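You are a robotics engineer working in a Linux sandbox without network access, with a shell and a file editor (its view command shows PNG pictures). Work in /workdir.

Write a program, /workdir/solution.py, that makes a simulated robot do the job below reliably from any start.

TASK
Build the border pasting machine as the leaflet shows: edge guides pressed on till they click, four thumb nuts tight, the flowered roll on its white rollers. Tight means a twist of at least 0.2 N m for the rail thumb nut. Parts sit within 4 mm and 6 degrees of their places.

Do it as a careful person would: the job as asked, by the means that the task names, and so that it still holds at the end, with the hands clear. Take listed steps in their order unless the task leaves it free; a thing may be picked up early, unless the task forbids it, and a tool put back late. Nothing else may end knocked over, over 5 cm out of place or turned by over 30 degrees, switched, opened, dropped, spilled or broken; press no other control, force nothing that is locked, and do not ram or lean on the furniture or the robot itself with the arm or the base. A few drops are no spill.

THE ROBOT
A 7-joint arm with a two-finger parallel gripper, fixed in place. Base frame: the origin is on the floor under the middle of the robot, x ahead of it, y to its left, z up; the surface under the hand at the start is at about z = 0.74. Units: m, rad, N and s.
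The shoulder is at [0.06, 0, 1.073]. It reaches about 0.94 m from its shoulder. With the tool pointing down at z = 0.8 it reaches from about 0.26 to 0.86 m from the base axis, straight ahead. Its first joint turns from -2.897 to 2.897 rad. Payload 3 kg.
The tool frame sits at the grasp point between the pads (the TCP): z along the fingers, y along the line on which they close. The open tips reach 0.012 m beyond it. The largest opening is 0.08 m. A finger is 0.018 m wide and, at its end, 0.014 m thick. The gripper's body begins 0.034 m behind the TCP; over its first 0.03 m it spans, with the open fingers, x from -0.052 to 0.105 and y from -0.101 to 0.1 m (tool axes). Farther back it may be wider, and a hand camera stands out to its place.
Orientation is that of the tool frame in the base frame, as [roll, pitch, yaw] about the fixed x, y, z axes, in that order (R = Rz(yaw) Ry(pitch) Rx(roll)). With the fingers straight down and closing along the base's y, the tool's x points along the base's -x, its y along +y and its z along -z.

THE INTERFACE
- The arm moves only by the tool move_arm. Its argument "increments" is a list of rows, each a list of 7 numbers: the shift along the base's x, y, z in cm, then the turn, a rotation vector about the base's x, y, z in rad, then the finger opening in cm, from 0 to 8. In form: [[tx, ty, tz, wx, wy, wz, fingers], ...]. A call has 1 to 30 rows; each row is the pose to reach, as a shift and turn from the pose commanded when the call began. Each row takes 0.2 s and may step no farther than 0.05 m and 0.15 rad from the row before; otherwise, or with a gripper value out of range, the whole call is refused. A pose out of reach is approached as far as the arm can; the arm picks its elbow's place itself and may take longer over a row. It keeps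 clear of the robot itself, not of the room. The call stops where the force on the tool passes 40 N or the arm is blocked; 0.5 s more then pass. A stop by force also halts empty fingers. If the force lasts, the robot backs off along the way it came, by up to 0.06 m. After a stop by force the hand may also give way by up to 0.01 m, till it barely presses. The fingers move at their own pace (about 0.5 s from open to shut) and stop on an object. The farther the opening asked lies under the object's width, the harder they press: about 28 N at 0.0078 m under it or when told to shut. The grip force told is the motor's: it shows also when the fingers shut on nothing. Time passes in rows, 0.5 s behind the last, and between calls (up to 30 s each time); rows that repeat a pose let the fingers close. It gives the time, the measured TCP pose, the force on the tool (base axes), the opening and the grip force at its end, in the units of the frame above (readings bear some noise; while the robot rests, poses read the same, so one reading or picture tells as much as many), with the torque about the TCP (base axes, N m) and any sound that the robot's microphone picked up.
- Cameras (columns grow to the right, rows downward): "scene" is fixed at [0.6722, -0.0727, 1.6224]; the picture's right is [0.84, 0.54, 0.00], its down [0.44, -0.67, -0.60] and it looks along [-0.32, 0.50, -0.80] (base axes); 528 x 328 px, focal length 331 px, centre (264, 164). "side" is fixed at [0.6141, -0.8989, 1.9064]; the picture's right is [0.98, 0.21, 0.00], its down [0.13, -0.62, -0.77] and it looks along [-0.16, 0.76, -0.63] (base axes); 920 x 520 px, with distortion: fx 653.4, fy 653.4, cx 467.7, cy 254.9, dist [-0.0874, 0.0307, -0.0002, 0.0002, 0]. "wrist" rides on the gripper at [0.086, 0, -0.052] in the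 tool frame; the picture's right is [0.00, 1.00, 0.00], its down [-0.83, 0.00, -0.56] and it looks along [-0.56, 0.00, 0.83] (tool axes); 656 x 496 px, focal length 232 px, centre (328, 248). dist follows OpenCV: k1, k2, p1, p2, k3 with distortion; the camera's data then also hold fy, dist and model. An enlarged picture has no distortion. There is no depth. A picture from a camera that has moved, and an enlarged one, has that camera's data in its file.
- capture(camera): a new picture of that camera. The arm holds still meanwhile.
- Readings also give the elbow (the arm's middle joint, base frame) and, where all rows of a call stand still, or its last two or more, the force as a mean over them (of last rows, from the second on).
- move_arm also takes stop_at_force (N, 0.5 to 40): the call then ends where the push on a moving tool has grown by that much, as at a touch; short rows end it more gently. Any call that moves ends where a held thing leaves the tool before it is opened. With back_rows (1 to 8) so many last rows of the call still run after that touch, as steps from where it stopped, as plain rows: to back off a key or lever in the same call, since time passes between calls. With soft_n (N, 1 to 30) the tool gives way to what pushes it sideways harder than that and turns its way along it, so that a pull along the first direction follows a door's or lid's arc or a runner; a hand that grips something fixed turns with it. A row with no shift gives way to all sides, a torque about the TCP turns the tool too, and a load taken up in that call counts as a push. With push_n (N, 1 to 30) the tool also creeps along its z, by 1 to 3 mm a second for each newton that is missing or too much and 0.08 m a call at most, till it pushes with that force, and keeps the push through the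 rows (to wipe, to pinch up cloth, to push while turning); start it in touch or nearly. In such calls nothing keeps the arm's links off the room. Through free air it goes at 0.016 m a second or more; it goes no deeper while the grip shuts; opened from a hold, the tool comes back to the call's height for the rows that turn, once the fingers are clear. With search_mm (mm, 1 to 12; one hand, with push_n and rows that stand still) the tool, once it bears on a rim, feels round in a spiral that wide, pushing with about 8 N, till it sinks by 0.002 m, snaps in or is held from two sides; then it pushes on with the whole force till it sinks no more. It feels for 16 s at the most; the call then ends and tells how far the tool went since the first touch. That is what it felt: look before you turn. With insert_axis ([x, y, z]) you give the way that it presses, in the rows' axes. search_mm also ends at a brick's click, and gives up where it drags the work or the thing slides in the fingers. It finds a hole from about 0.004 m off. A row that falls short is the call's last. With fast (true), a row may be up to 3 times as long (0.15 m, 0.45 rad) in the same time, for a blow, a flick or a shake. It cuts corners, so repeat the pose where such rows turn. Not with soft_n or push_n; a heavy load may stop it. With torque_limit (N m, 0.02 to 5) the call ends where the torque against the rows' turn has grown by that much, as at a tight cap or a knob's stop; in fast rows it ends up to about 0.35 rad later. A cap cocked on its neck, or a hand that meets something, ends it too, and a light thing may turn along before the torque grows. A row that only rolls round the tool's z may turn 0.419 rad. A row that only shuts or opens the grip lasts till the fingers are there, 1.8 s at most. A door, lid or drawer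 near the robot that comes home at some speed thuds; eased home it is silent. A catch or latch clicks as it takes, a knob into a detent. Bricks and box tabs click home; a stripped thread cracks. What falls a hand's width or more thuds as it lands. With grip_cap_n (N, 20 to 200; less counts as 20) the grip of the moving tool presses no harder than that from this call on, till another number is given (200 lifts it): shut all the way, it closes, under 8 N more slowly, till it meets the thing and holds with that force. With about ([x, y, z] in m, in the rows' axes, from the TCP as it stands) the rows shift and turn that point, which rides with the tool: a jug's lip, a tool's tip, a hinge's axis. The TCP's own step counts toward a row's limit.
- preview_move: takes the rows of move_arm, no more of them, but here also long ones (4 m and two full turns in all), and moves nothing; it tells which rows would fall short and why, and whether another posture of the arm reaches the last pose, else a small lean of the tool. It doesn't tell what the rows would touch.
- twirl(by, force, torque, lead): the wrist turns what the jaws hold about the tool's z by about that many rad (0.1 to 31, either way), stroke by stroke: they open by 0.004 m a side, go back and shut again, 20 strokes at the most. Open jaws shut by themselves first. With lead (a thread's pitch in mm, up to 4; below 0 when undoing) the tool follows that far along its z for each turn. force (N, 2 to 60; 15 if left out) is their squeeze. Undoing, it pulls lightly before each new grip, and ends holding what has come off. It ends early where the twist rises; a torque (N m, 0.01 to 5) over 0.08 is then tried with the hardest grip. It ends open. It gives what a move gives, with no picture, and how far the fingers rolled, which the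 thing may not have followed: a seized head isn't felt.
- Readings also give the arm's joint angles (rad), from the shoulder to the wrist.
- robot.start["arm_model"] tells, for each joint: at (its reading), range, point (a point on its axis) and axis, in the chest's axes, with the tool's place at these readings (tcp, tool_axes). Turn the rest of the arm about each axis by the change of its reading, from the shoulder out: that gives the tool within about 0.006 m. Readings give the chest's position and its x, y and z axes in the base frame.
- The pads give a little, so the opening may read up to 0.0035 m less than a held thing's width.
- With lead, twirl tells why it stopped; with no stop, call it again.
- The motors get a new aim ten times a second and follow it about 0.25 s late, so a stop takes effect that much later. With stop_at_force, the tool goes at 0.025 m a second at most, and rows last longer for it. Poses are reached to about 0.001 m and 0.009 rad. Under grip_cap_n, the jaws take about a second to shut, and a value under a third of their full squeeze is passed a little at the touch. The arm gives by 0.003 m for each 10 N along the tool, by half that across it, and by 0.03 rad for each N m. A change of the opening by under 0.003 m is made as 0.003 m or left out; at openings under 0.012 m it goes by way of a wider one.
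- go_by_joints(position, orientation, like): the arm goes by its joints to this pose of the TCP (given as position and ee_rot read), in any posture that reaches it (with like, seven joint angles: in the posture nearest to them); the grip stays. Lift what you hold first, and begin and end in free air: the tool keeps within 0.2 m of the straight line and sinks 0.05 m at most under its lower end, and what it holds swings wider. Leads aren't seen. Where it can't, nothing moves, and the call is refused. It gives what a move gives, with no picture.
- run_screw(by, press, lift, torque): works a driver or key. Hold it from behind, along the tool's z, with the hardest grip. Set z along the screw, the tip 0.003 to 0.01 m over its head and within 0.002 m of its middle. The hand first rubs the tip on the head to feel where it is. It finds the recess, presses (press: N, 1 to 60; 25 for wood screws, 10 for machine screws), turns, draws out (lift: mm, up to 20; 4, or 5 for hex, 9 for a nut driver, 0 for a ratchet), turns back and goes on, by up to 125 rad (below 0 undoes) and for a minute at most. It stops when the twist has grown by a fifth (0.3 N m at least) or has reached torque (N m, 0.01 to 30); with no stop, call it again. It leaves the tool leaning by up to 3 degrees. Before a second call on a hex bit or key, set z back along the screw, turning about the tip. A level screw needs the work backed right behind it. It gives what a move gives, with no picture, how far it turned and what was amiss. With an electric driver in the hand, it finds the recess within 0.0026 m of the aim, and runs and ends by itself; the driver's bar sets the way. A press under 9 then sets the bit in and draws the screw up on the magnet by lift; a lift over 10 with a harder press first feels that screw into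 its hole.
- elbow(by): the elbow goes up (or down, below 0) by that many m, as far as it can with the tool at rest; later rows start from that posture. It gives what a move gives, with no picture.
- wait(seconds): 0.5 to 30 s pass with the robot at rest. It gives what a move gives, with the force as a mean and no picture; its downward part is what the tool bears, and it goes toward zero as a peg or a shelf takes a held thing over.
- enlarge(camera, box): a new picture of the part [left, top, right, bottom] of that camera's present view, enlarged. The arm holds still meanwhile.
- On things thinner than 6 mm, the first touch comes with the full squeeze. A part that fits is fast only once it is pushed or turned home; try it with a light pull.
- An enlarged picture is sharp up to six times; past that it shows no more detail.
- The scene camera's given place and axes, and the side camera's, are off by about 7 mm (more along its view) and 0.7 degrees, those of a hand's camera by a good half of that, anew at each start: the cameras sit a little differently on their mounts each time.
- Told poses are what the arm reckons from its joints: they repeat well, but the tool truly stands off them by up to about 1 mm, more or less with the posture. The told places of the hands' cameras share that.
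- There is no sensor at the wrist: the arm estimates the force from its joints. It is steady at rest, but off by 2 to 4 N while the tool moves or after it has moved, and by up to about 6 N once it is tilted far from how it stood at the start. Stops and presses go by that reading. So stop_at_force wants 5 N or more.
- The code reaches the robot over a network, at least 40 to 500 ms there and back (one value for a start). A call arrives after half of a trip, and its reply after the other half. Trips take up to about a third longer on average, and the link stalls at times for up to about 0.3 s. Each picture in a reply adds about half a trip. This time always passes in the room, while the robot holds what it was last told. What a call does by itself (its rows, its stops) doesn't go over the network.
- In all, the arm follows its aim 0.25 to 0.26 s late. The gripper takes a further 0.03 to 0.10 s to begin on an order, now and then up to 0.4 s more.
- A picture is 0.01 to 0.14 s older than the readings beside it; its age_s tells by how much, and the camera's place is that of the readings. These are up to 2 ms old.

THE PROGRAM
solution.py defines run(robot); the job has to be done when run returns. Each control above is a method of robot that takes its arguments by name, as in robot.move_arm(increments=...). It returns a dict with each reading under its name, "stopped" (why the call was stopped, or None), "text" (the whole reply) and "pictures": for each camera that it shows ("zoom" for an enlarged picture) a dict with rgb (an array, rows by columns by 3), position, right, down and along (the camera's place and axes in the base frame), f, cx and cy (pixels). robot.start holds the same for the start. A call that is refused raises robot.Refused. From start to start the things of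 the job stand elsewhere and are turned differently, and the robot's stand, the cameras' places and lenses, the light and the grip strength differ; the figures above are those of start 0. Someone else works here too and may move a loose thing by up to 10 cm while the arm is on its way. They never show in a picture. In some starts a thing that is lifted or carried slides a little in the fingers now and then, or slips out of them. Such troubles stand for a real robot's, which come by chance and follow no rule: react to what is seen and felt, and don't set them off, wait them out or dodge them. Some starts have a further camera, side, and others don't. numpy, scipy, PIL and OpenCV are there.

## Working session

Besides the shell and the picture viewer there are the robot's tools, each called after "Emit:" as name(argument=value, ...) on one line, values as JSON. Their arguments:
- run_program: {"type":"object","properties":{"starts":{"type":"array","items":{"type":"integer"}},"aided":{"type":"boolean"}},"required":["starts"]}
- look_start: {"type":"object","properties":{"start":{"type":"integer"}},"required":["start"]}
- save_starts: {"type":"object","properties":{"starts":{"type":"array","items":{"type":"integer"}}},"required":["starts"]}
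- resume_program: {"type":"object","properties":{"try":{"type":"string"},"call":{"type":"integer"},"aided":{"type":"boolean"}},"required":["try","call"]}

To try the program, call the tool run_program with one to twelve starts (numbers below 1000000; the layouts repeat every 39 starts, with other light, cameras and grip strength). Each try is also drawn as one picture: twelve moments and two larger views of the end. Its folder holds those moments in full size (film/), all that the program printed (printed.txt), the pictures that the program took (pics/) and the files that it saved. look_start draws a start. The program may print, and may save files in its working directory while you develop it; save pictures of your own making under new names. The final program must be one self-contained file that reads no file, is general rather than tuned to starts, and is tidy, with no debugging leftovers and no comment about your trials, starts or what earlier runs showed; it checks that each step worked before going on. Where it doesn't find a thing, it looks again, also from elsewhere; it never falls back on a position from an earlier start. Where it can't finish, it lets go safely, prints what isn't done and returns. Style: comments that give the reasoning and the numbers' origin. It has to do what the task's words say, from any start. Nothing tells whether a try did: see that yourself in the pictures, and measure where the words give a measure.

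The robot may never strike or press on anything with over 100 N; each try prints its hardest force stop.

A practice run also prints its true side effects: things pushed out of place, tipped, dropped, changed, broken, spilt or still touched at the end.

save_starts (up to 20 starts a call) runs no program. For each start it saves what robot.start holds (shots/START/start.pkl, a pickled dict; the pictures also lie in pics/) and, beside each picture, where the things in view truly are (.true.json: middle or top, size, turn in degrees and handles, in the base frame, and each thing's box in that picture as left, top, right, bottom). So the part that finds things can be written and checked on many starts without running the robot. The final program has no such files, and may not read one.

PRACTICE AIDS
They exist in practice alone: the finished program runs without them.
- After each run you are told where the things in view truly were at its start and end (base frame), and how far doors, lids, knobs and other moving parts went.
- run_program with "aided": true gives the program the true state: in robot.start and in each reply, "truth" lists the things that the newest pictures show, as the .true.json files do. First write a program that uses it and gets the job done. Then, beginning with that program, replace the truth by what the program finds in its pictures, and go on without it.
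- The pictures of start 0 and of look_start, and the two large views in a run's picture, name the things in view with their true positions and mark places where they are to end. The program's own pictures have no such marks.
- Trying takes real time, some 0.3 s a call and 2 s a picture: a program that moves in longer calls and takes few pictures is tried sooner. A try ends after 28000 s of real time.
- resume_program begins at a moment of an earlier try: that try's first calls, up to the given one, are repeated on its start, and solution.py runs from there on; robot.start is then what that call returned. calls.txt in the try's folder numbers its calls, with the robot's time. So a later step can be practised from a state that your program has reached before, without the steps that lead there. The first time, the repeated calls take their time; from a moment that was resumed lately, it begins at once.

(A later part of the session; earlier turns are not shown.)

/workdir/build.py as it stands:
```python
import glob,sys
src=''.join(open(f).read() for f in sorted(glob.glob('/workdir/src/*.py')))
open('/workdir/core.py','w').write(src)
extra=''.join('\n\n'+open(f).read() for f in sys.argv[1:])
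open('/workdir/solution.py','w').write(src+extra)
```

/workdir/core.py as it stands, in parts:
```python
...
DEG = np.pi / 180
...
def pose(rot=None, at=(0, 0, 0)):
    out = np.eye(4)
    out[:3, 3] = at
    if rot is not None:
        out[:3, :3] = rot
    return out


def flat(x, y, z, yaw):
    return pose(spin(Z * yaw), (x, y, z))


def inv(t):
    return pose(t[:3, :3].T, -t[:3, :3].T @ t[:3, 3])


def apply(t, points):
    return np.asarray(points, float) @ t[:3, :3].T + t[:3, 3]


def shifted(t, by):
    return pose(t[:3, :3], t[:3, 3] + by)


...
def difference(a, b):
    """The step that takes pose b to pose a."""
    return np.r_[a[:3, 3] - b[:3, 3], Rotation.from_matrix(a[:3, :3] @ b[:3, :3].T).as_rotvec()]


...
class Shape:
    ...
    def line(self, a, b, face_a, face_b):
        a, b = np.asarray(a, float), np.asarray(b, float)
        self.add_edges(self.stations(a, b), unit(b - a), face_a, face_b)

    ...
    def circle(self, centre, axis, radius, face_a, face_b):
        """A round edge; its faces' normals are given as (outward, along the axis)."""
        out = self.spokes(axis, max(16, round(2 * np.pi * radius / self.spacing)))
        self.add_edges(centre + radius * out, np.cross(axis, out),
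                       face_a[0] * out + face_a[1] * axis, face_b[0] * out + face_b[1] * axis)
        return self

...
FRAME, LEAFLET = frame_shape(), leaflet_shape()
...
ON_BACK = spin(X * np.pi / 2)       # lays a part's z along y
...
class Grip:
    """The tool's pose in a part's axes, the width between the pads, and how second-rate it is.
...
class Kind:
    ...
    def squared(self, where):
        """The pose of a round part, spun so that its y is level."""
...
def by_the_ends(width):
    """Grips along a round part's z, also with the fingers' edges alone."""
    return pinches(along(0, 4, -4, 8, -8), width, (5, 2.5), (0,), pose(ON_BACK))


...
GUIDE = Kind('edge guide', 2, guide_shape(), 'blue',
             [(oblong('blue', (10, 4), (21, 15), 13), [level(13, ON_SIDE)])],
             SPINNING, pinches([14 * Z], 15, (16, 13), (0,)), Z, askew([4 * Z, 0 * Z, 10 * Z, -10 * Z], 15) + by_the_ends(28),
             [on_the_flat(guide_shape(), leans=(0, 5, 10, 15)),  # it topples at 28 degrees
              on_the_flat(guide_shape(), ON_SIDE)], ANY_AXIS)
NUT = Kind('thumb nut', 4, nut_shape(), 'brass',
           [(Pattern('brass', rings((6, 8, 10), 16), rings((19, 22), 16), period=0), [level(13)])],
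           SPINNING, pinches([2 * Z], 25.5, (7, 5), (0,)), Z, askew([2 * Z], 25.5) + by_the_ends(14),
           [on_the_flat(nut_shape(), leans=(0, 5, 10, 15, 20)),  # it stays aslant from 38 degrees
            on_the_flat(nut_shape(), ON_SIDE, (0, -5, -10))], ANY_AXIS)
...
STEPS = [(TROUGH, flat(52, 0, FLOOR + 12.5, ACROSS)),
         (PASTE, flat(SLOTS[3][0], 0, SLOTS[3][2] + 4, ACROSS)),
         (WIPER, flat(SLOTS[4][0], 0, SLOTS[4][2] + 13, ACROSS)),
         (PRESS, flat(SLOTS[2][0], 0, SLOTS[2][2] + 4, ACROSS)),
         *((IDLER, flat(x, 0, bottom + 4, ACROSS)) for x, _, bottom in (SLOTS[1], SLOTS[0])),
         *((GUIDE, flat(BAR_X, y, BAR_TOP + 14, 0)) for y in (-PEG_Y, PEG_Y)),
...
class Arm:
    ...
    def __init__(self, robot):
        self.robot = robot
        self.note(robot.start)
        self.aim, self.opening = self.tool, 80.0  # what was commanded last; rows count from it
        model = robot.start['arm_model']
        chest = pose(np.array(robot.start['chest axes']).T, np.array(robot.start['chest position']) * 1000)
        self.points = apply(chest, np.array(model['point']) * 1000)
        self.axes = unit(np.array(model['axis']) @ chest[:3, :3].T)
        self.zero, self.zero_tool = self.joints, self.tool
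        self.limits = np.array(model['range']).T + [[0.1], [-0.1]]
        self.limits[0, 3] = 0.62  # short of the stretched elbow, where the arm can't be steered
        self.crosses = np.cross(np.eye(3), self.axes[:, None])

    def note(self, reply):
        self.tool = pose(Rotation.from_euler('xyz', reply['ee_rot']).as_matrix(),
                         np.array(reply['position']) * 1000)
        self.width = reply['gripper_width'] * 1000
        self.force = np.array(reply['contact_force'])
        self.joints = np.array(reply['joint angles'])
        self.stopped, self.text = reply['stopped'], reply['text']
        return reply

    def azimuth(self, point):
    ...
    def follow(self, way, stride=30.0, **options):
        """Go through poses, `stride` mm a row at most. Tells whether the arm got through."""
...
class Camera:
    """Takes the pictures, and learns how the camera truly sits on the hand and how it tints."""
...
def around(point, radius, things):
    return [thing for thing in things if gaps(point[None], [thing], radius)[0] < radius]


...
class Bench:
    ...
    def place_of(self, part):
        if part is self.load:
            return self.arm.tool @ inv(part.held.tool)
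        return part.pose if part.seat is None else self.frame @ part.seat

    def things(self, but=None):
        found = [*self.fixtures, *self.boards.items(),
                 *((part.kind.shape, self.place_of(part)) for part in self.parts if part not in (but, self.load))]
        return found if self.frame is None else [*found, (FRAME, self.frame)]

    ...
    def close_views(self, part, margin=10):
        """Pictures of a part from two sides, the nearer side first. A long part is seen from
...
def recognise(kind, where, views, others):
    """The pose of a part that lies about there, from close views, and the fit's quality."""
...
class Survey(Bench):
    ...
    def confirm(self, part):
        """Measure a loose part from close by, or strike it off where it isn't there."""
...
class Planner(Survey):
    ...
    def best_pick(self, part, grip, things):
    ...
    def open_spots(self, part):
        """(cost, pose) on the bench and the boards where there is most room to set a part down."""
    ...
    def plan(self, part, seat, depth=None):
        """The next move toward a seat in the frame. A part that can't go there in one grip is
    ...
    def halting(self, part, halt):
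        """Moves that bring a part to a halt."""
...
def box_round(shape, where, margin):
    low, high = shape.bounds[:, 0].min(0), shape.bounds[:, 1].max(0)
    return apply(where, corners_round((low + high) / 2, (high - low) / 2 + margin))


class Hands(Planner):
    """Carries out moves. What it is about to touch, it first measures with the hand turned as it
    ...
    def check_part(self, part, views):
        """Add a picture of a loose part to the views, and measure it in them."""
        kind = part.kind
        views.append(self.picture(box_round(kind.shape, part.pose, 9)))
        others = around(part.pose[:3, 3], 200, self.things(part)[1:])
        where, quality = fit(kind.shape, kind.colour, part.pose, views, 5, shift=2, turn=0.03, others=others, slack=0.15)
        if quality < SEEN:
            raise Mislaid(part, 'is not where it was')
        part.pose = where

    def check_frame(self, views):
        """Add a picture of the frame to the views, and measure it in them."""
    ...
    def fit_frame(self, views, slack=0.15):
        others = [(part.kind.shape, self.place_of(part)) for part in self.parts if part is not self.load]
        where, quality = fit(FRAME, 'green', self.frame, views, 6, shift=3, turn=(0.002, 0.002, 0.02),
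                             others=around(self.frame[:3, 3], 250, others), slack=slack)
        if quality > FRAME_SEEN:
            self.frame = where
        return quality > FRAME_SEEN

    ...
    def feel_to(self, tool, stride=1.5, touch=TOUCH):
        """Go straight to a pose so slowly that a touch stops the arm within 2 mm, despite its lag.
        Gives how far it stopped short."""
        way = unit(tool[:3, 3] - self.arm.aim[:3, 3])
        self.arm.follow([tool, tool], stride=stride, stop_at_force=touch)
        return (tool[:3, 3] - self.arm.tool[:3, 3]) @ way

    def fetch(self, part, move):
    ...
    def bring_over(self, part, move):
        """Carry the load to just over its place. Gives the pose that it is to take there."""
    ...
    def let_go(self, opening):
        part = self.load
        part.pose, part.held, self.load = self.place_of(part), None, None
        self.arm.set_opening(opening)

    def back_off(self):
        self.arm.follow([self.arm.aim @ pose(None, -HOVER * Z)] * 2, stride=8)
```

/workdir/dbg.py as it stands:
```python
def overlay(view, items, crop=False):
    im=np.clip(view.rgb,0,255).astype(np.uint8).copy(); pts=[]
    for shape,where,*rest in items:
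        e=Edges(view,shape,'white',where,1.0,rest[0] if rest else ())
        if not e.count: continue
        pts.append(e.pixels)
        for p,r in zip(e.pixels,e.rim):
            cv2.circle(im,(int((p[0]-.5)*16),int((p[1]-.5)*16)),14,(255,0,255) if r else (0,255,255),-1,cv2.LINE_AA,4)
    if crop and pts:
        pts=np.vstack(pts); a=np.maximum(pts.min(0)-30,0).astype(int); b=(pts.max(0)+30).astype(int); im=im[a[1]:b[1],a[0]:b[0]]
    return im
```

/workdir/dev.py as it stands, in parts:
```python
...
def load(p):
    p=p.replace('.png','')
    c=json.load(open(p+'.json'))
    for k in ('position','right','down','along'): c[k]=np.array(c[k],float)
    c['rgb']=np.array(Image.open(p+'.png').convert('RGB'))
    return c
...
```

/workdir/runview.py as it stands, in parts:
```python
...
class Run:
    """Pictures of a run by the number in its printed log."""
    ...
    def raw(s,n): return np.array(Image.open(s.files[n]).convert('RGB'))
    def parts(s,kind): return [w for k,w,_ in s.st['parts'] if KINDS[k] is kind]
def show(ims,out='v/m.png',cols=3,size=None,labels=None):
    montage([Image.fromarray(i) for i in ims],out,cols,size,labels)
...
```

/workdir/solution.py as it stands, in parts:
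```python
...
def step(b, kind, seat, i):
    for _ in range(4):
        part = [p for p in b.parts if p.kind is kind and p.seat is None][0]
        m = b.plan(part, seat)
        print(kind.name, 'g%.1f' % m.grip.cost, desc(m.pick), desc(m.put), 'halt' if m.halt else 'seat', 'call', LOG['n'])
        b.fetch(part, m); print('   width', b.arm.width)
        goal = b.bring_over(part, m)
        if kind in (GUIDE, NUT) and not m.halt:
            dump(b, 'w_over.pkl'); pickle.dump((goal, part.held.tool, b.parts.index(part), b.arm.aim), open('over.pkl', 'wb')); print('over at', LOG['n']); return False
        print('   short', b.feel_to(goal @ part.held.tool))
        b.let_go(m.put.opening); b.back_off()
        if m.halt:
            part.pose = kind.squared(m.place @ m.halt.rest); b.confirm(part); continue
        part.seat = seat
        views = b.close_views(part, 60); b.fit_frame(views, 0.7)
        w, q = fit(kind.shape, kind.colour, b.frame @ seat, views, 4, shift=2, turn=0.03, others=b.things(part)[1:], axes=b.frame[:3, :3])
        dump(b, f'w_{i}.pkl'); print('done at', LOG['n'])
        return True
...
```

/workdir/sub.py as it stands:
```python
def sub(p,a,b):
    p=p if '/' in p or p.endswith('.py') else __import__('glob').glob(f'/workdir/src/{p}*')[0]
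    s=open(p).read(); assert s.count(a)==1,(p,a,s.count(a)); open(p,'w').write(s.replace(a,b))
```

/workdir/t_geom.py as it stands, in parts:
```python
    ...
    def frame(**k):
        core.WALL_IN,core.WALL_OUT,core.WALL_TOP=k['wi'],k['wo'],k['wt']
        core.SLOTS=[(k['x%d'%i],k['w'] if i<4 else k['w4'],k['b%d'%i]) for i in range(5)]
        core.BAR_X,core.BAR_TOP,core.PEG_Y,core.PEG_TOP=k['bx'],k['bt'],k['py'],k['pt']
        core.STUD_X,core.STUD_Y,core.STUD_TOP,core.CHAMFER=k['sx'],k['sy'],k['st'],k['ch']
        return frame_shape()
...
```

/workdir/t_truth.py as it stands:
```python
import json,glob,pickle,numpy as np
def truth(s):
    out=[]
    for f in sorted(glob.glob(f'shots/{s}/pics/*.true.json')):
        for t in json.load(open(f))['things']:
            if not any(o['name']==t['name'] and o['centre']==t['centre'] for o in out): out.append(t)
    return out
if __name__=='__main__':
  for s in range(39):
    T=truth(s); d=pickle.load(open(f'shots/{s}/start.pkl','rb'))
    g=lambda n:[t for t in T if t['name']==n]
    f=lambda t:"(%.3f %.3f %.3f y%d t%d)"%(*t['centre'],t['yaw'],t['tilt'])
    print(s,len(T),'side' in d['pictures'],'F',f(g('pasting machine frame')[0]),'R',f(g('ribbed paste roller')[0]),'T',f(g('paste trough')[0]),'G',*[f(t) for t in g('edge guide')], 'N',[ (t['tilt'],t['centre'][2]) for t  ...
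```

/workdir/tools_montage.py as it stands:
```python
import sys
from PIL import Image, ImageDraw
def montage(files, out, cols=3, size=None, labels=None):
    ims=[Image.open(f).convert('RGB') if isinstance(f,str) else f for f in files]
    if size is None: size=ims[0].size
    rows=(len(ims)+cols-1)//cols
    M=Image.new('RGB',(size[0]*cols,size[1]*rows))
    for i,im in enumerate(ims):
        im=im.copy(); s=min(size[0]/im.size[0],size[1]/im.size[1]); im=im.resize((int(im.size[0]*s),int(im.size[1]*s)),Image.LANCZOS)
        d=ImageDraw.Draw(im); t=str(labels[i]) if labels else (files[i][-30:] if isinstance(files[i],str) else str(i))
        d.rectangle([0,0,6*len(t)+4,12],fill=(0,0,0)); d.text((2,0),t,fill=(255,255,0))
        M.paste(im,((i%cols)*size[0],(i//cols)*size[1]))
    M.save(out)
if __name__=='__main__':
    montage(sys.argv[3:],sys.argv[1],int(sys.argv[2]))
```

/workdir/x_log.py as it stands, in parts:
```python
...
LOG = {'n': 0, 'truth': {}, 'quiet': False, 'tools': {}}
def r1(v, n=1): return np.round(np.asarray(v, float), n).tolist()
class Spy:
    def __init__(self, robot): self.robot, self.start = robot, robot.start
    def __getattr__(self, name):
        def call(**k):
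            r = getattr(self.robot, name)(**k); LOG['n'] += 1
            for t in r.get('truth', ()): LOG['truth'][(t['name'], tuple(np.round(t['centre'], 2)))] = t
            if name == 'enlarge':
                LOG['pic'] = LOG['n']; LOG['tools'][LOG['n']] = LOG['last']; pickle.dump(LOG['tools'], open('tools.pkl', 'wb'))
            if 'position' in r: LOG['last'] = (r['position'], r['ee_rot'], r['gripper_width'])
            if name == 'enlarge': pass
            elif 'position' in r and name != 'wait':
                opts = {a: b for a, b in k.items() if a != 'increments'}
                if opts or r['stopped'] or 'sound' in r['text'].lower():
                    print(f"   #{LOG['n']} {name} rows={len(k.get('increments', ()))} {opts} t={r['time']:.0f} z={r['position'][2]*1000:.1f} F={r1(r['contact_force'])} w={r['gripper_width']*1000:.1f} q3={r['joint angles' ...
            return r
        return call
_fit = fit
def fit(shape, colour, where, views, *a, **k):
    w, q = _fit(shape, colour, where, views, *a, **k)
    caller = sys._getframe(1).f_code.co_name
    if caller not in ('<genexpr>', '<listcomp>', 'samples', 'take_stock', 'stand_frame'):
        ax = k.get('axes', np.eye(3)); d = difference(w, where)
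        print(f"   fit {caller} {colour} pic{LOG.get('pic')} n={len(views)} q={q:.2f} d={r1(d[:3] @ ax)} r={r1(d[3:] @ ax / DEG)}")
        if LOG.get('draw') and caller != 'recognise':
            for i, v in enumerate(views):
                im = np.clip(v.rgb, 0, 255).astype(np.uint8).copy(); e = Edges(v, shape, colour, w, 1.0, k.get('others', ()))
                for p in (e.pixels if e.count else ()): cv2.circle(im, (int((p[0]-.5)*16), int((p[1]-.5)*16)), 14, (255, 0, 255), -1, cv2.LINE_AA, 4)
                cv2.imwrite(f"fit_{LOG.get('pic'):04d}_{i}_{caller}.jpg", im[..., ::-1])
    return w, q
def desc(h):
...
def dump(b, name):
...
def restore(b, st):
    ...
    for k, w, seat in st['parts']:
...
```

View /workdir/runs/014_start0/film.png

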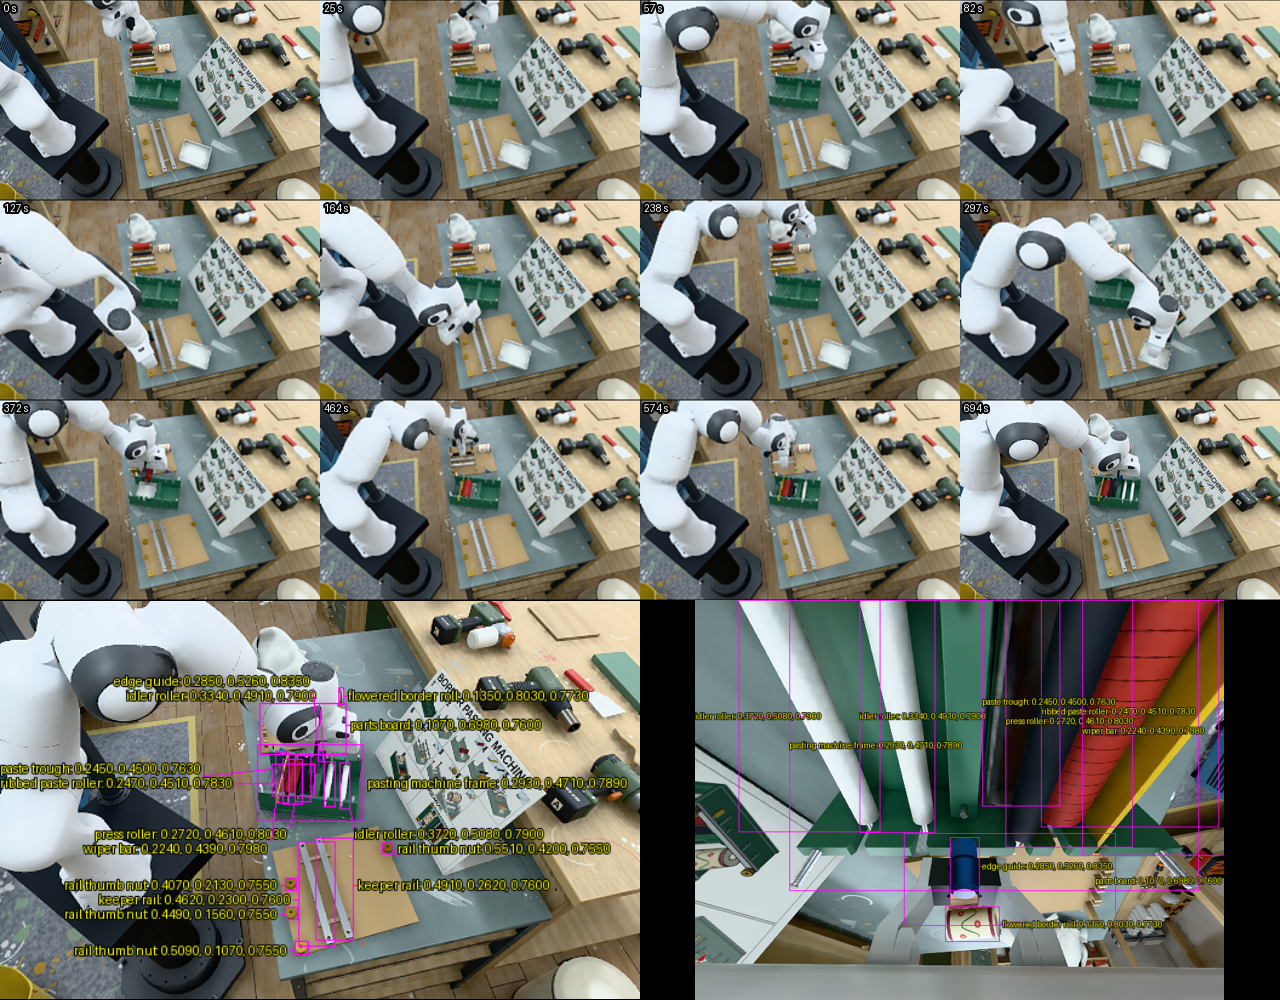

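```bash
cd /workdir && grep "recognise" runs/014_start0/printed.txt | tail -1; grep -m1 "check_grip blue pic359" runs/014_start0/printed.txt; cat > t_a.py <<'E'
from runview import *
R=Run('014_start0'); print([n for n in R.files if n>335])
ns=[n for n in R.files if 338<n<360]
vs=[R(n) for n in ns]
w,q=recognise(GUIDE,flat(*vs[-2].tool[:2,3],762,0),vs[:2],()); print(q,w[:3,3],w[:3,2])
for i in range(4):
    u,q=fit(GUIDE.shape,'blue',flat(*w[:3,3],0),[vs[i]],3); print(ns[i],q,u[:3,3].round(1),u[:3,2].round(3))
ims=[overlay(v,[(GUIDE.shape,w)]) for v in vs[:4]]
g,_,_,_=pickle.load(open(R.d+'/over.pkl','rb')); h=pickle.load(open(R.d+'/over.pkl','rb'))[1]; print(inv(h).round(3))
v=R(367); ims+=[overlay(v,[(GUIDE.shape,v.tool@inv(h))]),R.raw(365)]
show(ims)
E
python t_a.py
python - <<'E'
from sub import sub
sub('x_log.py',"if caller not in ('<genexpr>', '<listcomp>', 'samples', 'take_stock', 'stand_frame'):","if caller not in ('<genexpr>', '<listcomp>', 'samples', 'take_stock', 'stand_frame', 'check_grip', 'follow_frame'):")
s=open('x_log.py').read()+'''
_check_grip = Hands.check_grip
def check_grip(self):
    was = self.load.held.tool; _check_grip(self); now = self.load.held.tool; d = difference(inv(now), inv(was))
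    q = _fit(self.load.kind.shape, self.load.kind.colour, self.place_of(self.load), [LOG['view']], 1, shift=.05, turn=.002, slack=.01)[1]
    print(f"   grip pic{LOG['pic']} q={q:.2f} d={r1(d[:3])} r={r1(d[3:] / DEG)} w={self.arm.width:.1f}")
Hands.check_grip = check_grip
_picture = Camera.picture
def picture(self, points):
    LOG['view'] = _picture(self, points); return LOG['view']
Camera.picture = picture
'''
open('x_log.py','w').write(s)
E
cat > x_try.py <<'E'
def resume(robot, d, s, w):
    class F: start = pickle.load(open(f'/workdir/shots/{s}/start.pkl', 'rb'))
    b = Hands(F); b.arm.robot = Spy(robot); b.arm.note(robot.wait(seconds=0.5)); b.arm.aim = b.arm.tool
    restore(b, pickle.load(open(f'/workdir/runs/{d}/{w}', 'rb'))); return b
def run(robot):
    b = resume(robot, '014_start0', 0, 'w_over.pkl'); arm = b.arm
    goal, h, i, arm.aim = pickle.load(open('/workdir/runs/014_start0/over.pkl', 'rb'))
    part = b.load = b.parts[i]; part.held = Grip(h, 15, 0); tool = goal @ h
    f0 = arm.force
    for up in (13, 12, 11, 10, 9, 8, 7, 6, 5, 4, 3, 2, 1, 0, -1, -2, -3, -4, -5, -6, -7, -8):
        arm.follow([shifted(tool, up * Z)] * 2, stride=3)
        print(up, r1(difference(arm.tool, tool)[:3]), r1(arm.force - f0), arm.stopped, [l for l in arm.text.split('\n') if ':' not in l or 'ear' in l or 'ound' in l])
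        if up in (11, 4, -8): b.picture(box_round(GUIDE.shape, goal, 20)) if False else robot.enlarge(camera='wrist', box=[250, 150, 410, 300])
        if arm.stopped: break
    b.let_go(23); b.back_off(); part.seat = STEPS[6][1]
    views = b.close_views(part, 60); b.fit_frame(views, 0.7)
    w, q = fit(GUIDE.shape, 'blue', b.frame @ part.seat, views, 4, shift=2, turn=0.03, others=b.things(part)[1:], axes=b.frame[:3, :3])
E
python build.py x_log.py x_try.py
```

```text
   fit recognise blue pic347 n=2 q=0.86 d=[-0.0, -0.0, 0.0] r=[0.0, 0.0, 2.1]
   fit check_grip blue pic359 n=1 q=0.76 d=[1.3, -0.0, -0.7] r=[0.0, 6.4, -0.0]
[337, 344, 347, 350, 353, 359, 362, 365, 367]
0.8578017473182228 [111.8144182  595.74653013 762.12892756] [ 1.30740265e-03 -3.52008075e-04  9.99999083e-01]
344 0.8410813722877251 [112.1 595.5 762.2] [ 0.002 -0.     1.   ]
347 0.8239196703273506 [111.4 595.8 762.3] [-0.    -0.002  1.   ]
350 0.877242095481041 [110.8 597.  761.3] [ 0.087 -0.094  0.992]
353 0.8873325846724948 [112.  595.8 762.5] [0.001 0.002 1.   ]
[[ 9.930e-01  1.000e-03 -1.150e-01  1.478e+00]
 [ 0.000e+00 -1.000e+00 -3.000e-03  7.400e-02]
 [-1.150e-01  3.000e-03 -9.930e-01  9.510e+00]
 [ 0.000e+00  0.000e+00  0.000e+00  1.000e+00]]
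```

View /workdir/v/m.png

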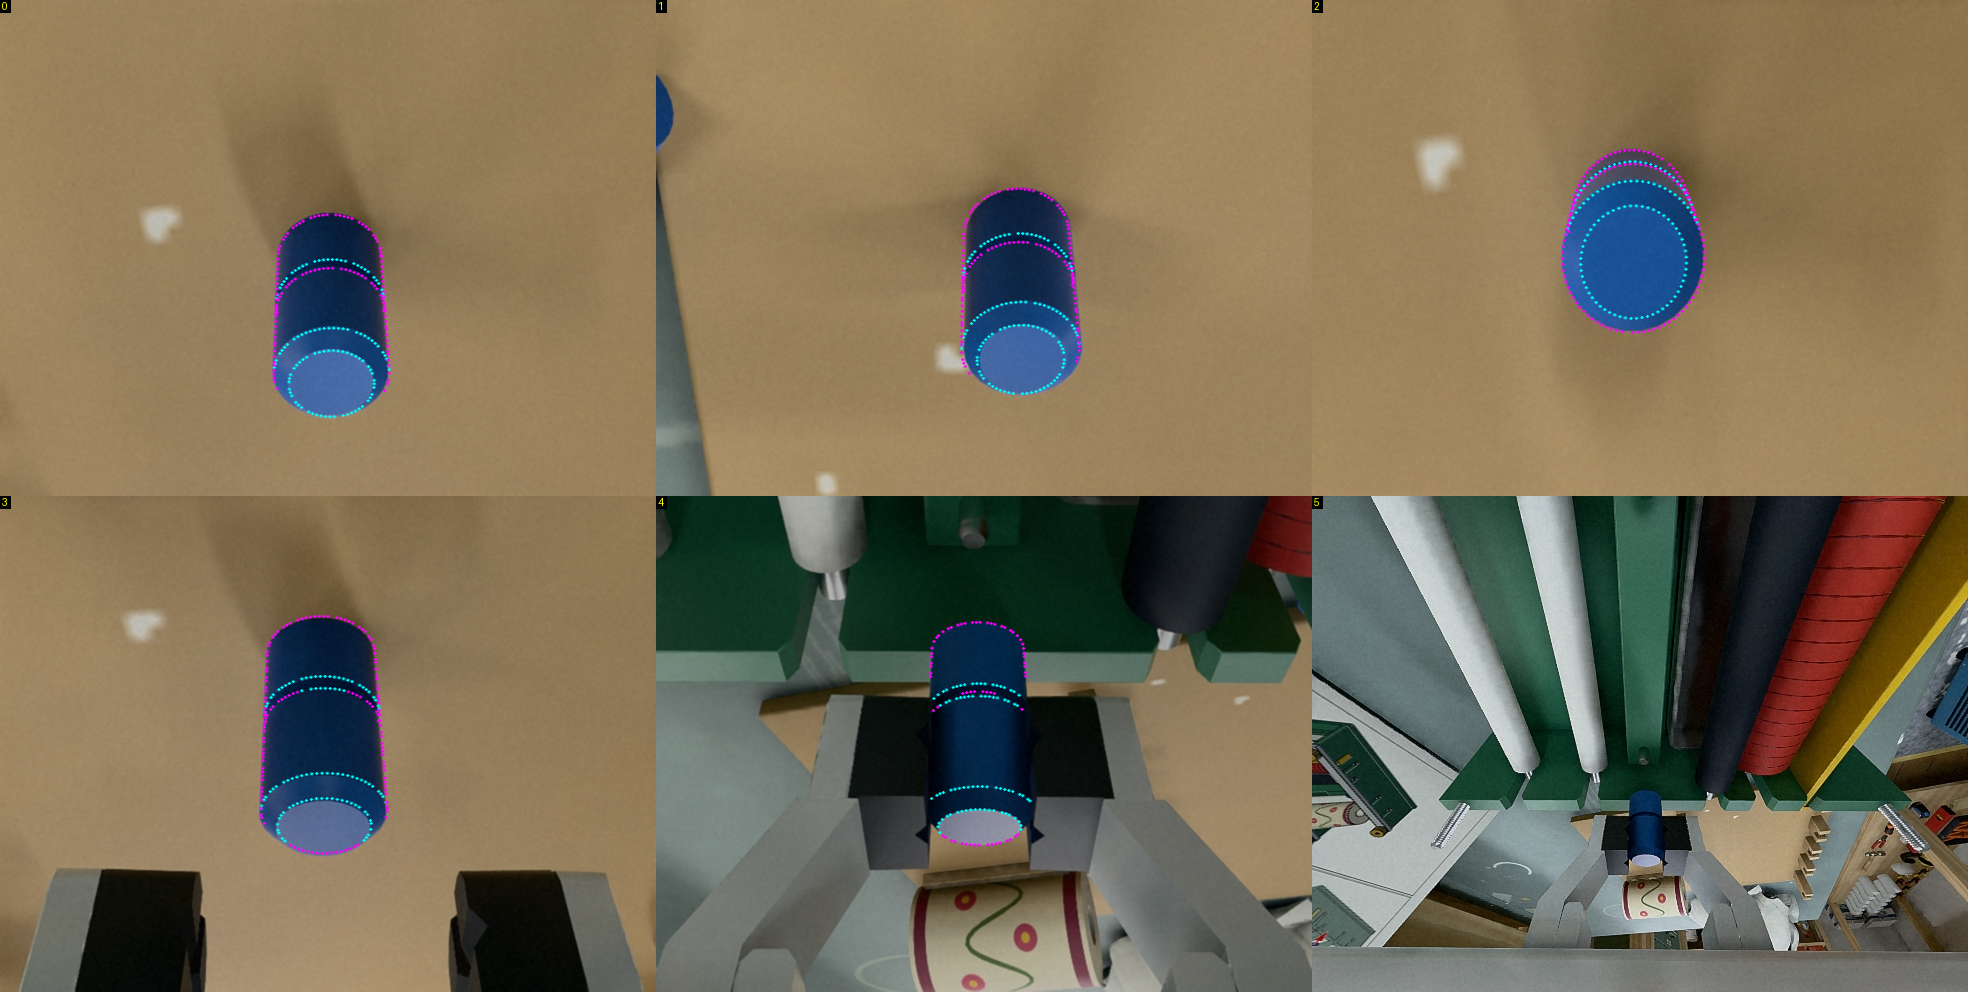

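Emit:
resume_program(try="014_start0", call=368)

```text
start 0: the program ran to its end; ended at 732 s after 34 calls; force stops 0; side effects: none; picture: runs/015_start0/film.png
truly, at the start (base frame, m): pasting machine frame middle [0.293, 0.471, 0.789], turned -155.0 degrees; ribbed paste roller middle [0.001, 0.736, 0.776], turned -48.0 degrees; press roller middle [0.039, 0.692, 0.764], turned -48.0 degrees; idler roller middle [0.071, 0.657, 0.762], turned -48.0 degrees; idler roller middle [0.102, 0.622, 0.762], turned -48.0 degrees; wiper bar middle [0.134, 0.586, 0.764], turned -48.0 degrees; flowered border roll middle [0.134, 0.804, 0.773], turned -48.0 degrees; paste trough middle [0.628, 0.282, 0.76], turned 103.0 degrees; keeper rail middle [0.462, 0.23, 0.76], turned -42.0 degrees; keeper rail middle [0.491, 0.262, 0.76], turned -42.0 degrees; edge guide middle [0.25, 0.658, 0.755], turned 175.0 degrees; edge guide middle [0.143, 0.546, 0.751], turned 0.0 degrees; rail thumb nut middle [0.551, 0.42, 0.755], turned 40.0 degrees; rail thumb nut middle [0.407, 0.213, 0.755], turned -42.0 degrees; rail thumb nut middle [0.449, 0.156, 0.755], turned 101.0 degrees; rail thumb nut middle [0.509, 0.107, 0.755], turned 117.0 degrees
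truly, at the end (base frame, m): pasting machine frame middle [0.293, 0.471, 0.789], turned -155.0 degrees; ribbed paste roller middle [0.247, 0.451, 0.783], turned -155.0 degrees; press roller middle [0.272, 0.461, 0.803], turned -155.0 degrees; idler roller middle [0.334, 0.491, 0.79], turned -155.0 degrees; idler roller middle [0.372, 0.508, 0.79], turned 25.0 degrees; wiper bar middle [0.224, 0.439, 0.798], turned 25.0 degrees; flowered border roll middle [0.135, 0.803, 0.773], turned -48.0 degrees; paste trough middle [0.245, 0.45, 0.763], turned -155.0 degrees; keeper rail middle [0.462, 0.23, 0.76], turned -42.0 degrees; keeper rail middle [0.491, 0.262, 0.76], turned -42.0 degrees; edge guide middle [0.285, 0.526, 0.802], turned 120.0 degrees; rail thumb nut middle [0.551, 0.42, 0.755], turned 40.0 degrees; rail thumb nut middle [0.407, 0.213, 0.755], turned -42.0 degrees; rail thumb nut middle [0.449, 0.156, 0.755], turned 101.0 degrees; rail thumb nut middle [0.509, 0.107, 0.755], turned 117.0 degrees; parts board middle [0.107, 0.698, 0.76], turned -48.0 degrees
13 [0.3, -0.0, 13.3] [0.9, 0.7, 4.0] None []
12 [0.1, -0.2, 12.2] [0.5, 1.1, 4.1] None []
11 [0.2, -0.0, 11.2] [1.1, 1.1, 3.5] None []
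10 [0.1, -0.0, 10.0] [1.5, 1.0, 4.1] None []
9 [0.2, -0.0, 8.9] [0.3, 1.6, 3.6] None []
8 [0.2, -0.0, 8.1] [0.8, 2.7, 2.6] None []
7 [0.1, -0.0, 7.1] [1.2, 1.6, 2.6] None []
6 [-0.0, 0.1, 6.1] [0.1, 1.9, 2.3] None []
5 [-0.1, 0.2, 5.0] [0.8, 1.8, 2.6] None []
4 [-0.1, 0.1, 4.0] [0.4, 2.0, 2.6] None []
3 [0.1, -0.0, 2.9] [0.6, 1.3, 2.6] None []
2 [0.2, -0.0, 2.0] [1.3, 1.2, 2.6] None []
1 [0.3, 0.1, 1.7] [1.1, 1.4, 3.9] None []
0 [0.3, 0.1, 1.7] [1.1, 1.3, 4.9] None []
-1 [0.4, 0.2, 1.6] [0.9, 0.7, 6.9] None []
-2 [0.6, 0.2, 1.6] [0.5, -0.1, 9.2] None []
-3 [0.6, 0.2, 1.6] [-0.2, -1.2, 11.6] None []
-4 [0.6, 0.3, 1.5] [-0.7, -2.0, 13.8] None []
-5 [0.2, 0.3, 1.3] [-1.1, -2.6, 15.7] None []
-6 [0.4, 0.5, 0.8] [-1.7, -2.8, 17.0] None []
-7 [0.4, 0.5, 0.7] [-1.6, -3.7, 18.4] None []
-8 [0.1, 0.2, 0.0] [-2.1, -5.3, 21.3] None ['heard: snap']
   fit fit_frame green pic30 n=2 q=0.86 d=[-0.2, 0.2, 0.1] r=[-0.1, -0.1, -0.0]
   fit run blue pic30 n=2 q=0.80 d=[0.1, 0.2, 0.7] r=[0.0, 0.1, -0.0]
```

```bash
cd /workdir
python - <<'E'
from sub import sub
sub('30','''        self.stopped, self.text = reply['stopped'], reply['text']
''','''        self.stopped, self.text = reply['stopped'], reply['text']
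        self.heard += [line for line in self.text.splitlines() if line.startswith('heard')]
''')
sub('30','''        self.robot = robot
''','''        self.robot, self.heard = robot, []
''')
sub('60','''        part.pose = where

    def check_frame''','''        if len(views) > 1 or self.arm.tool[2, 3] - where[2, 3] < 0:  # one picture alone can mislead
            part.pose = where

    def check_frame''')
sub('60',"if len(views) > 1 or self.arm.tool[2, 3] - where[2, 3] < 0:","if len(views) > 1:")
sub('x_log.py',"[l for l in r['text'].split('\\n') if 'sound' in l.lower()] or '')","[l for l in r['text'].split('\\n') if ':' not in l or l.startswith('heard') or name == 'twirl' and not l.startswith(KEYS)] or '')")
sub('x_log.py',"if opts or r['stopped'] or 'sound' in r['text'].lower():","if set(opts) - {'stop_at_force'} or r['stopped'] or 'heard' in r['text']:")
sub('x_log.py',"stopped={r['stopped']}","{str(r['stopped'] or '')[:90]}")
sub('x_log.py',"class Spy:","KEYS = ('time', 'position', 'ee_rot', 'contact', 'moment', 'gripper', 'finger_', 'joint', 'elbow', 'chest')\nclass Spy:")
s=open('x_log.py').read()+'''
def resume(robot, d, s, w, cls=None):
    class F: start = pickle.load(open(f'/workdir/shots/{s % 39}/start.pkl', 'rb'))
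    b = (cls or Hands)(F); b.arm.robot = Spy(robot); b.arm.note(b.arm.robot.wait(seconds=0.5)); b.arm.aim = b.arm.tool
    restore(b, pickle.load(open(f'/workdir/runs/{d}/{w}', 'rb'))); return b
'''
open('x_log.py','w').write(s)
E
cat > x_try.py <<'E'
def step(b, kind, seat, i):
    arm = b.arm
    for _ in range(4):
        part = [p for p in b.parts if p.kind is kind and p.seat is None][0]
        m = b.plan(part, seat)
        print(kind.name, 'g%.1f' % m.grip.cost, desc(m.pick), desc(m.put), 'halt' if m.halt else 'seat', 'call', LOG['n'])
        b.fetch(part, m)
        goal = b.bring_over(part, m)
        if kind is NUT and not m.halt:
            dump(b, 'w_over.pkl'); pickle.dump((goal, part.held.tool, b.parts.index(part), b.arm.aim), open('over.pkl', 'wb')); print('over at', LOG['n']); return False
        print('   short', b.feel_to(goal @ part.held.tool))
        if kind is GUIDE and not m.halt:
            arm.heard = []
            for k in range(6):
                arm.follow([shifted(arm.aim, -3 * Z)], stride=1.5); print('   press', r1(difference(arm.tool, goal @ part.held.tool)[:3]), r1(arm.force))
                if arm.heard: break
            arm.follow([arm.tool] * 2)
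        b.let_go(m.put.opening); b.back_off()
        if m.halt:
            part.pose = kind.squared(m.place @ m.halt.rest); b.confirm(part); continue
        part.seat = seat
        views = b.close_views(part, 60); b.fit_frame(views, 0.7)
        w, q = fit(kind.shape, kind.colour, b.frame @ seat, views, 4, shift=2, turn=0.03, others=b.things(part)[1:], axes=b.frame[:3, :3])
        dump(b, f'w_{i}.pkl'); print('done at', LOG['n'])
        return True
def run(robot):
    b = resume(robot, '014_start0', 0, 'w_5.pkl')
    for i, (kind, seat) in list(enumerate(STEPS))[6:]:
        if not step(b, kind, seat, i): break
E
python build.py x_log.py x_try.py
```

```text
(no output)
```

Emit:
resume_program(try="014_start0", call=320)

```text
start 0: the program crashed; ended at 716 s after 62 calls; force stops 0; side effects: none; picture: runs/016_start0/film.png
truly, at the start (base frame, m): pasting machine frame middle [0.293, 0.471, 0.789], turned -155.0 degrees; ribbed paste roller middle [0.001, 0.736, 0.776], turned -48.0 degrees; press roller middle [0.039, 0.692, 0.764], turned -48.0 degrees; idler roller middle [0.071, 0.657, 0.762], turned -48.0 degrees; idler roller middle [0.102, 0.622, 0.762], turned -48.0 degrees; wiper bar middle [0.134, 0.586, 0.764], turned -48.0 degrees; flowered border roll middle [0.134, 0.804, 0.773], turned -48.0 degrees; paste trough middle [0.628, 0.282, 0.76], turned 103.0 degrees; keeper rail middle [0.462, 0.23, 0.76], turned -42.0 degrees; keeper rail middle [0.491, 0.262, 0.76], turned -42.0 degrees; edge guide middle [0.25, 0.658, 0.755], turned 175.0 degrees; edge guide middle [0.143, 0.546, 0.751], turned 0.0 degrees; rail thumb nut middle [0.551, 0.42, 0.755], turned 40.0 degrees; rail thumb nut middle [0.407, 0.213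, 0.755], turned -42.0 degrees; rail thumb nut middle [0.449, 0.156, 0.755], turned 101.0 degrees; rail thumb nut middle [0.509, 0.107, 0.755], turned 117.0 degrees
truly, at the end (base frame, m): pasting machine frame middle [0.293, 0.471, 0.789], turned -155.0 degrees; ribbed paste roller middle [0.247, 0.451, 0.783], turned -155.0 degrees; press roller middle [0.272, 0.461, 0.803], turned -155.0 degrees; idler roller middle [0.334, 0.491, 0.79], turned -155.0 degrees; idler roller middle [0.372, 0.508, 0.79], turned 25.0 degrees; wiper bar middle [0.224, 0.439, 0.798], turned 25.0 degrees; flowered border roll middle [0.135, 0.803, 0.773], turned -48.0 degrees; paste trough middle [0.245, 0.45, 0.763], turned -155.0 degrees; keeper rail middle [0.462, 0.23, 0.76], turned -42.0 degrees; keeper rail middle [0.491, 0.262, 0.76], turned -42.0 degrees; edge guide middle [0.285, 0.526, 0.802], turned 128.0 degrees; rail thumb nut middle [0.551, 0.42, 0.755], turned 40.0 degrees; rail thumb nut middle [0.407, 0.213, 0.755], turned -42.0 degrees; rail thumb nut middle [0.449, 0.156, 0.755], turned 101.0 degrees; rail thumb nut middle [0.509, 0.107, 0.755], turned 117.0 degrees; parts board middle [0.107, 0.698, 0.76], turned -48.0 degrees
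edge guide g2.0 [3.0 x0 y-21 o23] [0.0 x0 y55 o23] halt call 1
   fit check_part blue pic5 n=1 q=0.92 d=[1.0, 0.0, 0.2] r=[0.1, 0.8, 0.2]
   fit check_part blue pic8 n=2 q=0.94 d=[0.9, -0.0, 0.1] r=[0.1, 0.8, 0.2]
   grip pic14 q=0.88 d=[-0.1, 0.2, -0.1] r=[-0.1, -0.4, -0.2] w=13.9
   grip pic18 q=0.87 d=[0.0, -0.0, -0.0] r=[0.0, 0.1, 0.1] w=13.9
   short 0.6814754594466876
   fit recognise blue pic28 n=2 q=0.86 d=[-0.0, 0.0, -0.0] r=[-0.0, -0.0, 5.3]
edge guide g0.0 [0.0 x0 y0 o27] [0.9 x0 y0 o23] seat call 28
   fit check_part blue pic31 n=1 q=0.88 d=[-1.2, 1.0, -0.6] r=[4.9, 4.7, -0.0]
   fit check_part blue pic34 n=2 q=0.87 d=[-0.2, -0.2, 0.2] r=[-0.1, 0.1, -0.0]
   grip pic40 q=0.86 d=[0.1, -0.1, -0.2] r=[0.1, 0.0, -0.0] w=14.2
   fit fit_frame green pic43 n=1 q=0.84 d=[-0.3, -0.0, 0.0] r=[0.1, 0.1, 0.0]
   fit fit_frame green pic46 n=2 q=0.85 d=[-0.1, 0.2, -0.4] r=[0.1, 0.1, 0.0]
   grip pic48 q=0.84 d=[0.1, 0.0, -0.0] r=[-0.0, 0.1, -0.0] w=14.2
   #50 move_arm rows=24 {'stop_at_force': 7.0} t=699 z=813.4 F=[-0.7, -1.4, 6.1] w=14.2 q3=0.32 stopped in row 24: the force on the tool changed by as much as was asked; the commanded po 
   short 1.5216990573352405
   press [0.4, 0.2, 1.4] [-1.7, -3.8, 12.7]
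   press [0.4, 0.3, 1.3] [-2.8, -6.4, 19.7]
   #53 move_arm rows=3 {} t=703 z=812.2 F=[-4.1, -8.6, 24.1] w=14.2 q3=0.32  ['heard: snap']
   press [0.2, -0.2, 0.3] [-4.1, -8.6, 24.1]
   fit fit_frame green pic62 n=2 q=0.87 d=[-0.1, -0.1, 0.1] r=[-0.1, -0.2, -0.0]
   fit step blue pic62 n=2 q=0.80 d=[0.1, 0.3, 0.8] r=[0.2, 0.3, -0.0]
done at 62
Traceback (most recent call last):
  File "solution.py", line 1819, in run
    if not step(b, kind, seat, i): break
           ~~~~^^^^^^^^^^^^^^^^^^
  File "solution.py", line 1796, in step
    print(kind.name, 'g%.1f' % m.grip.cost, desc(m.pick), desc(m.put), 'halt' if m.halt else 'seat', 'call', LOG['n'])
                               ^^^^^^
AttributeError: 'NoneType' object has no attribute 'grip'
```

```bash
cd /workdir && cat > offline.py <<'E'
from runview import *
exec(open('x_log.py').read().split('_fit = fit')[0]); exec('def desc'+open('x_log.py').read().split('def desc')[1].split('_check_grip =')[0])
def world(d,w='w_stock.pkl',cls=None):
    s=int(d.split('start')[1])%39
    class F: start=pickle.load(open(f'/workdir/shots/{s}/start.pkl','rb'))
    b=(cls or Planner)(F); restore(b,pickle.load(open(f'runs/{d}/{w}','rb'))); return b
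def plot(b,out=None,scale=1.0,centre=None,size=(900,700),extra=()):
    im=np.full((size[1],size[0],3),255,np.uint8); c=b.frame[:2,3] if centre is None else np.array(centre[:2])
    P=lambda p:np.int32((np.asarray(p)[...,:2]-c)*[scale,-scale]+np.array(size)/2)
    for sh,w in b.things()[1:]+list(extra):
        for cs,_ in sh.solids: cv2.polylines(im,[cv2.convexHull(P(apply(w,cs)))],True,(0,0,0) if sh is not FRAME else (0,128,0),1)
    for p in b.parts:
        if p.kind.axis is Z: cv2.line(im,P(p.pose[:3,3]),P(apply(p.pose,25*Z)),(255,0,0),1)
    cv2.circle(im,P([60,0]),6,(0,0,255),-1)
    if out: Image.fromarray(im).save(out)
    return im
E
cat > t_a.py <<'E'
from offline import *
b=world('016_start0','w_6.pkl'); part=[p for p in b.parts if p.kind is GUIDE and p.seat is None][0]; print(part.pose.round(2))
sp=b.open_spots(part); print([(round(c,1),p[:3,3].round()) for c,p in sp[::8]])
near=around(part.pose[:3,3],300,b.things(part))
t=time.time(); ok=[(i,g,b.best_pick(part,g,near)) for i,g in enumerate(GUIDE.grips+GUIDE.turning_grips)]; ok=[o for o in ok if o[2]]; print(len(ok),time.time()-t)
for i,g,h in ok[:12]: print(i,g.cost,g.tool[:3,2].round(2),desc(h))
for h in GUIDE.halts:
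    t=time.time(); ms=list(itertools.islice(b.halting(part,h),6)); print([(desc(m.pick),desc(m.put),m.place[:3,3].round()) for m in ms],time.time()-t)
plot(b,'v/m.png',extra=[(GUIDE.shape,p) for c,p in sp[::8]])
E
python t_a.py
```

```text
[[-3.2000e-01 -1.1000e-01  9.4000e-01  1.4298e+02]
 [-4.0000e-02  9.9000e-01  1.0000e-01  5.4502e+02]
 [-9.5000e-01 -0.0000e+00 -3.2000e-01  7.5105e+02]
 [ 0.0000e+00  0.0000e+00  0.0000e+00  1.0000e+00]]
[(np.float64(0.7), array([115., 593., 748.])), (np.float64(1.2), array([486., 398., 748.])), (np.float64(1.3), array([556., 363., 748.])), (np.float64(1.5), array([609., 310., 748.])), (np.float64(1.6), array([ 62., 646., 748.])), (np.float64(2.1), array([274., 611., 740.]))]
0 0.2994382381439209
[] 0.20028948783874512
[] 0.4700922966003418
```

View /workdir/v/m.png

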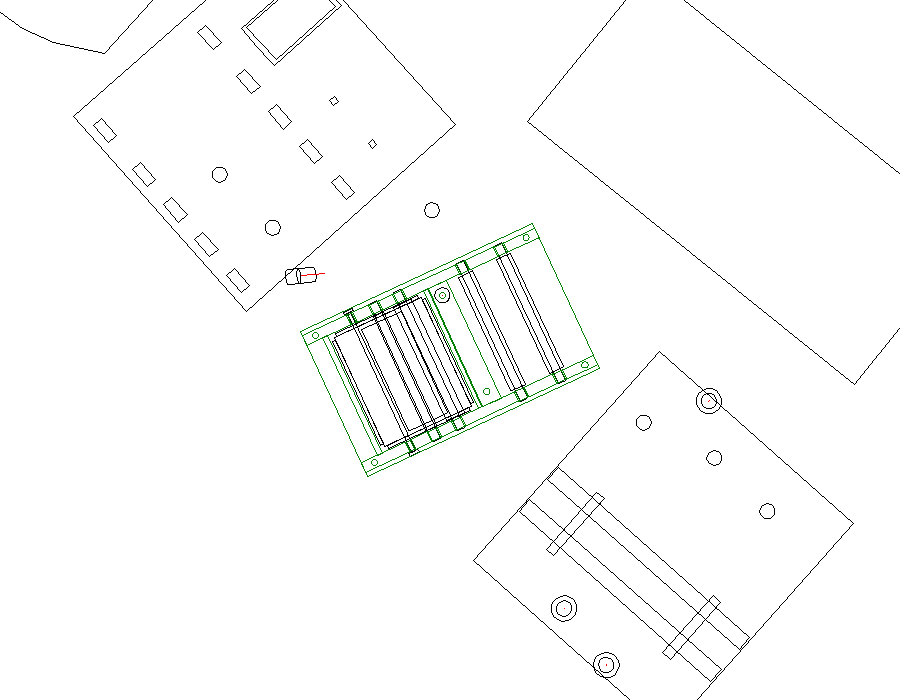

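```bash
cd /workdir && python - <<'E'
from sub import sub
sub('28',"width, (5, 2.5), (0,), pose(ON_BACK))","width, (5, 2.5, 0.5, -1.5), (0,), pose(ON_BACK))")
sub('x_try.py',"resume(robot, '014_start0', 0, 'w_5.pkl')","resume(robot, '016_start0', 0, 'w_6.pkl')")
sub('x_try.py',"[6:]","[7:]")
E
python build.py x_log.py x_try.py; sed -i 's/^plot.*//' t_a.py; python t_a.py | tail -12 | cut -c1-250; tail -2 runs/016_start0/calls.txt
```

```text
[[-3.2000e-01 -1.1000e-01  9.4000e-01  1.4298e+02]
 [-4.0000e-02  9.9000e-01  1.0000e-01  5.4502e+02]
 [-9.5000e-01 -0.0000e+00 -3.2000e-01  7.5105e+02]
 [ 0.0000e+00  0.0000e+00  0.0000e+00  1.0000e+00]]
[(np.float64(0.7), array([115., 593., 748.])), (np.float64(1.2), array([486., 398., 748.])), (np.float64(1.3), array([556., 363., 748.])), (np.float64(1.5), array([609., 310., 748.])), (np.float64(1.6), array([ 62., 646., 748.])), (np.float64(2.1), a
2 0.3746776580810547
293 3.0 [ 0.  1. -0.] [4.2 x-19 y10 o33]
305 5.1 [ 0.  1. -0.] [4.1 x-19 y19 o33]
[] 0.20547771453857422
[('[4.2 x-19 y10 o33]', '[0.0 x0 y0 o36]', array([115., 593., 748.])), ('[4.2 x-19 y10 o33]', '[0.0 x0 y10 o36]', array([115., 593., 748.])), ('[4.2 x-19 y10 o33]', '[0.0 x0 y-10 o36]', array([115., 593., 748.])), ('[4.1 x-19 y19 o33]', '[0.0 x0 y0 o
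381 715.9 s wait
382 716.0 s enlarge
```

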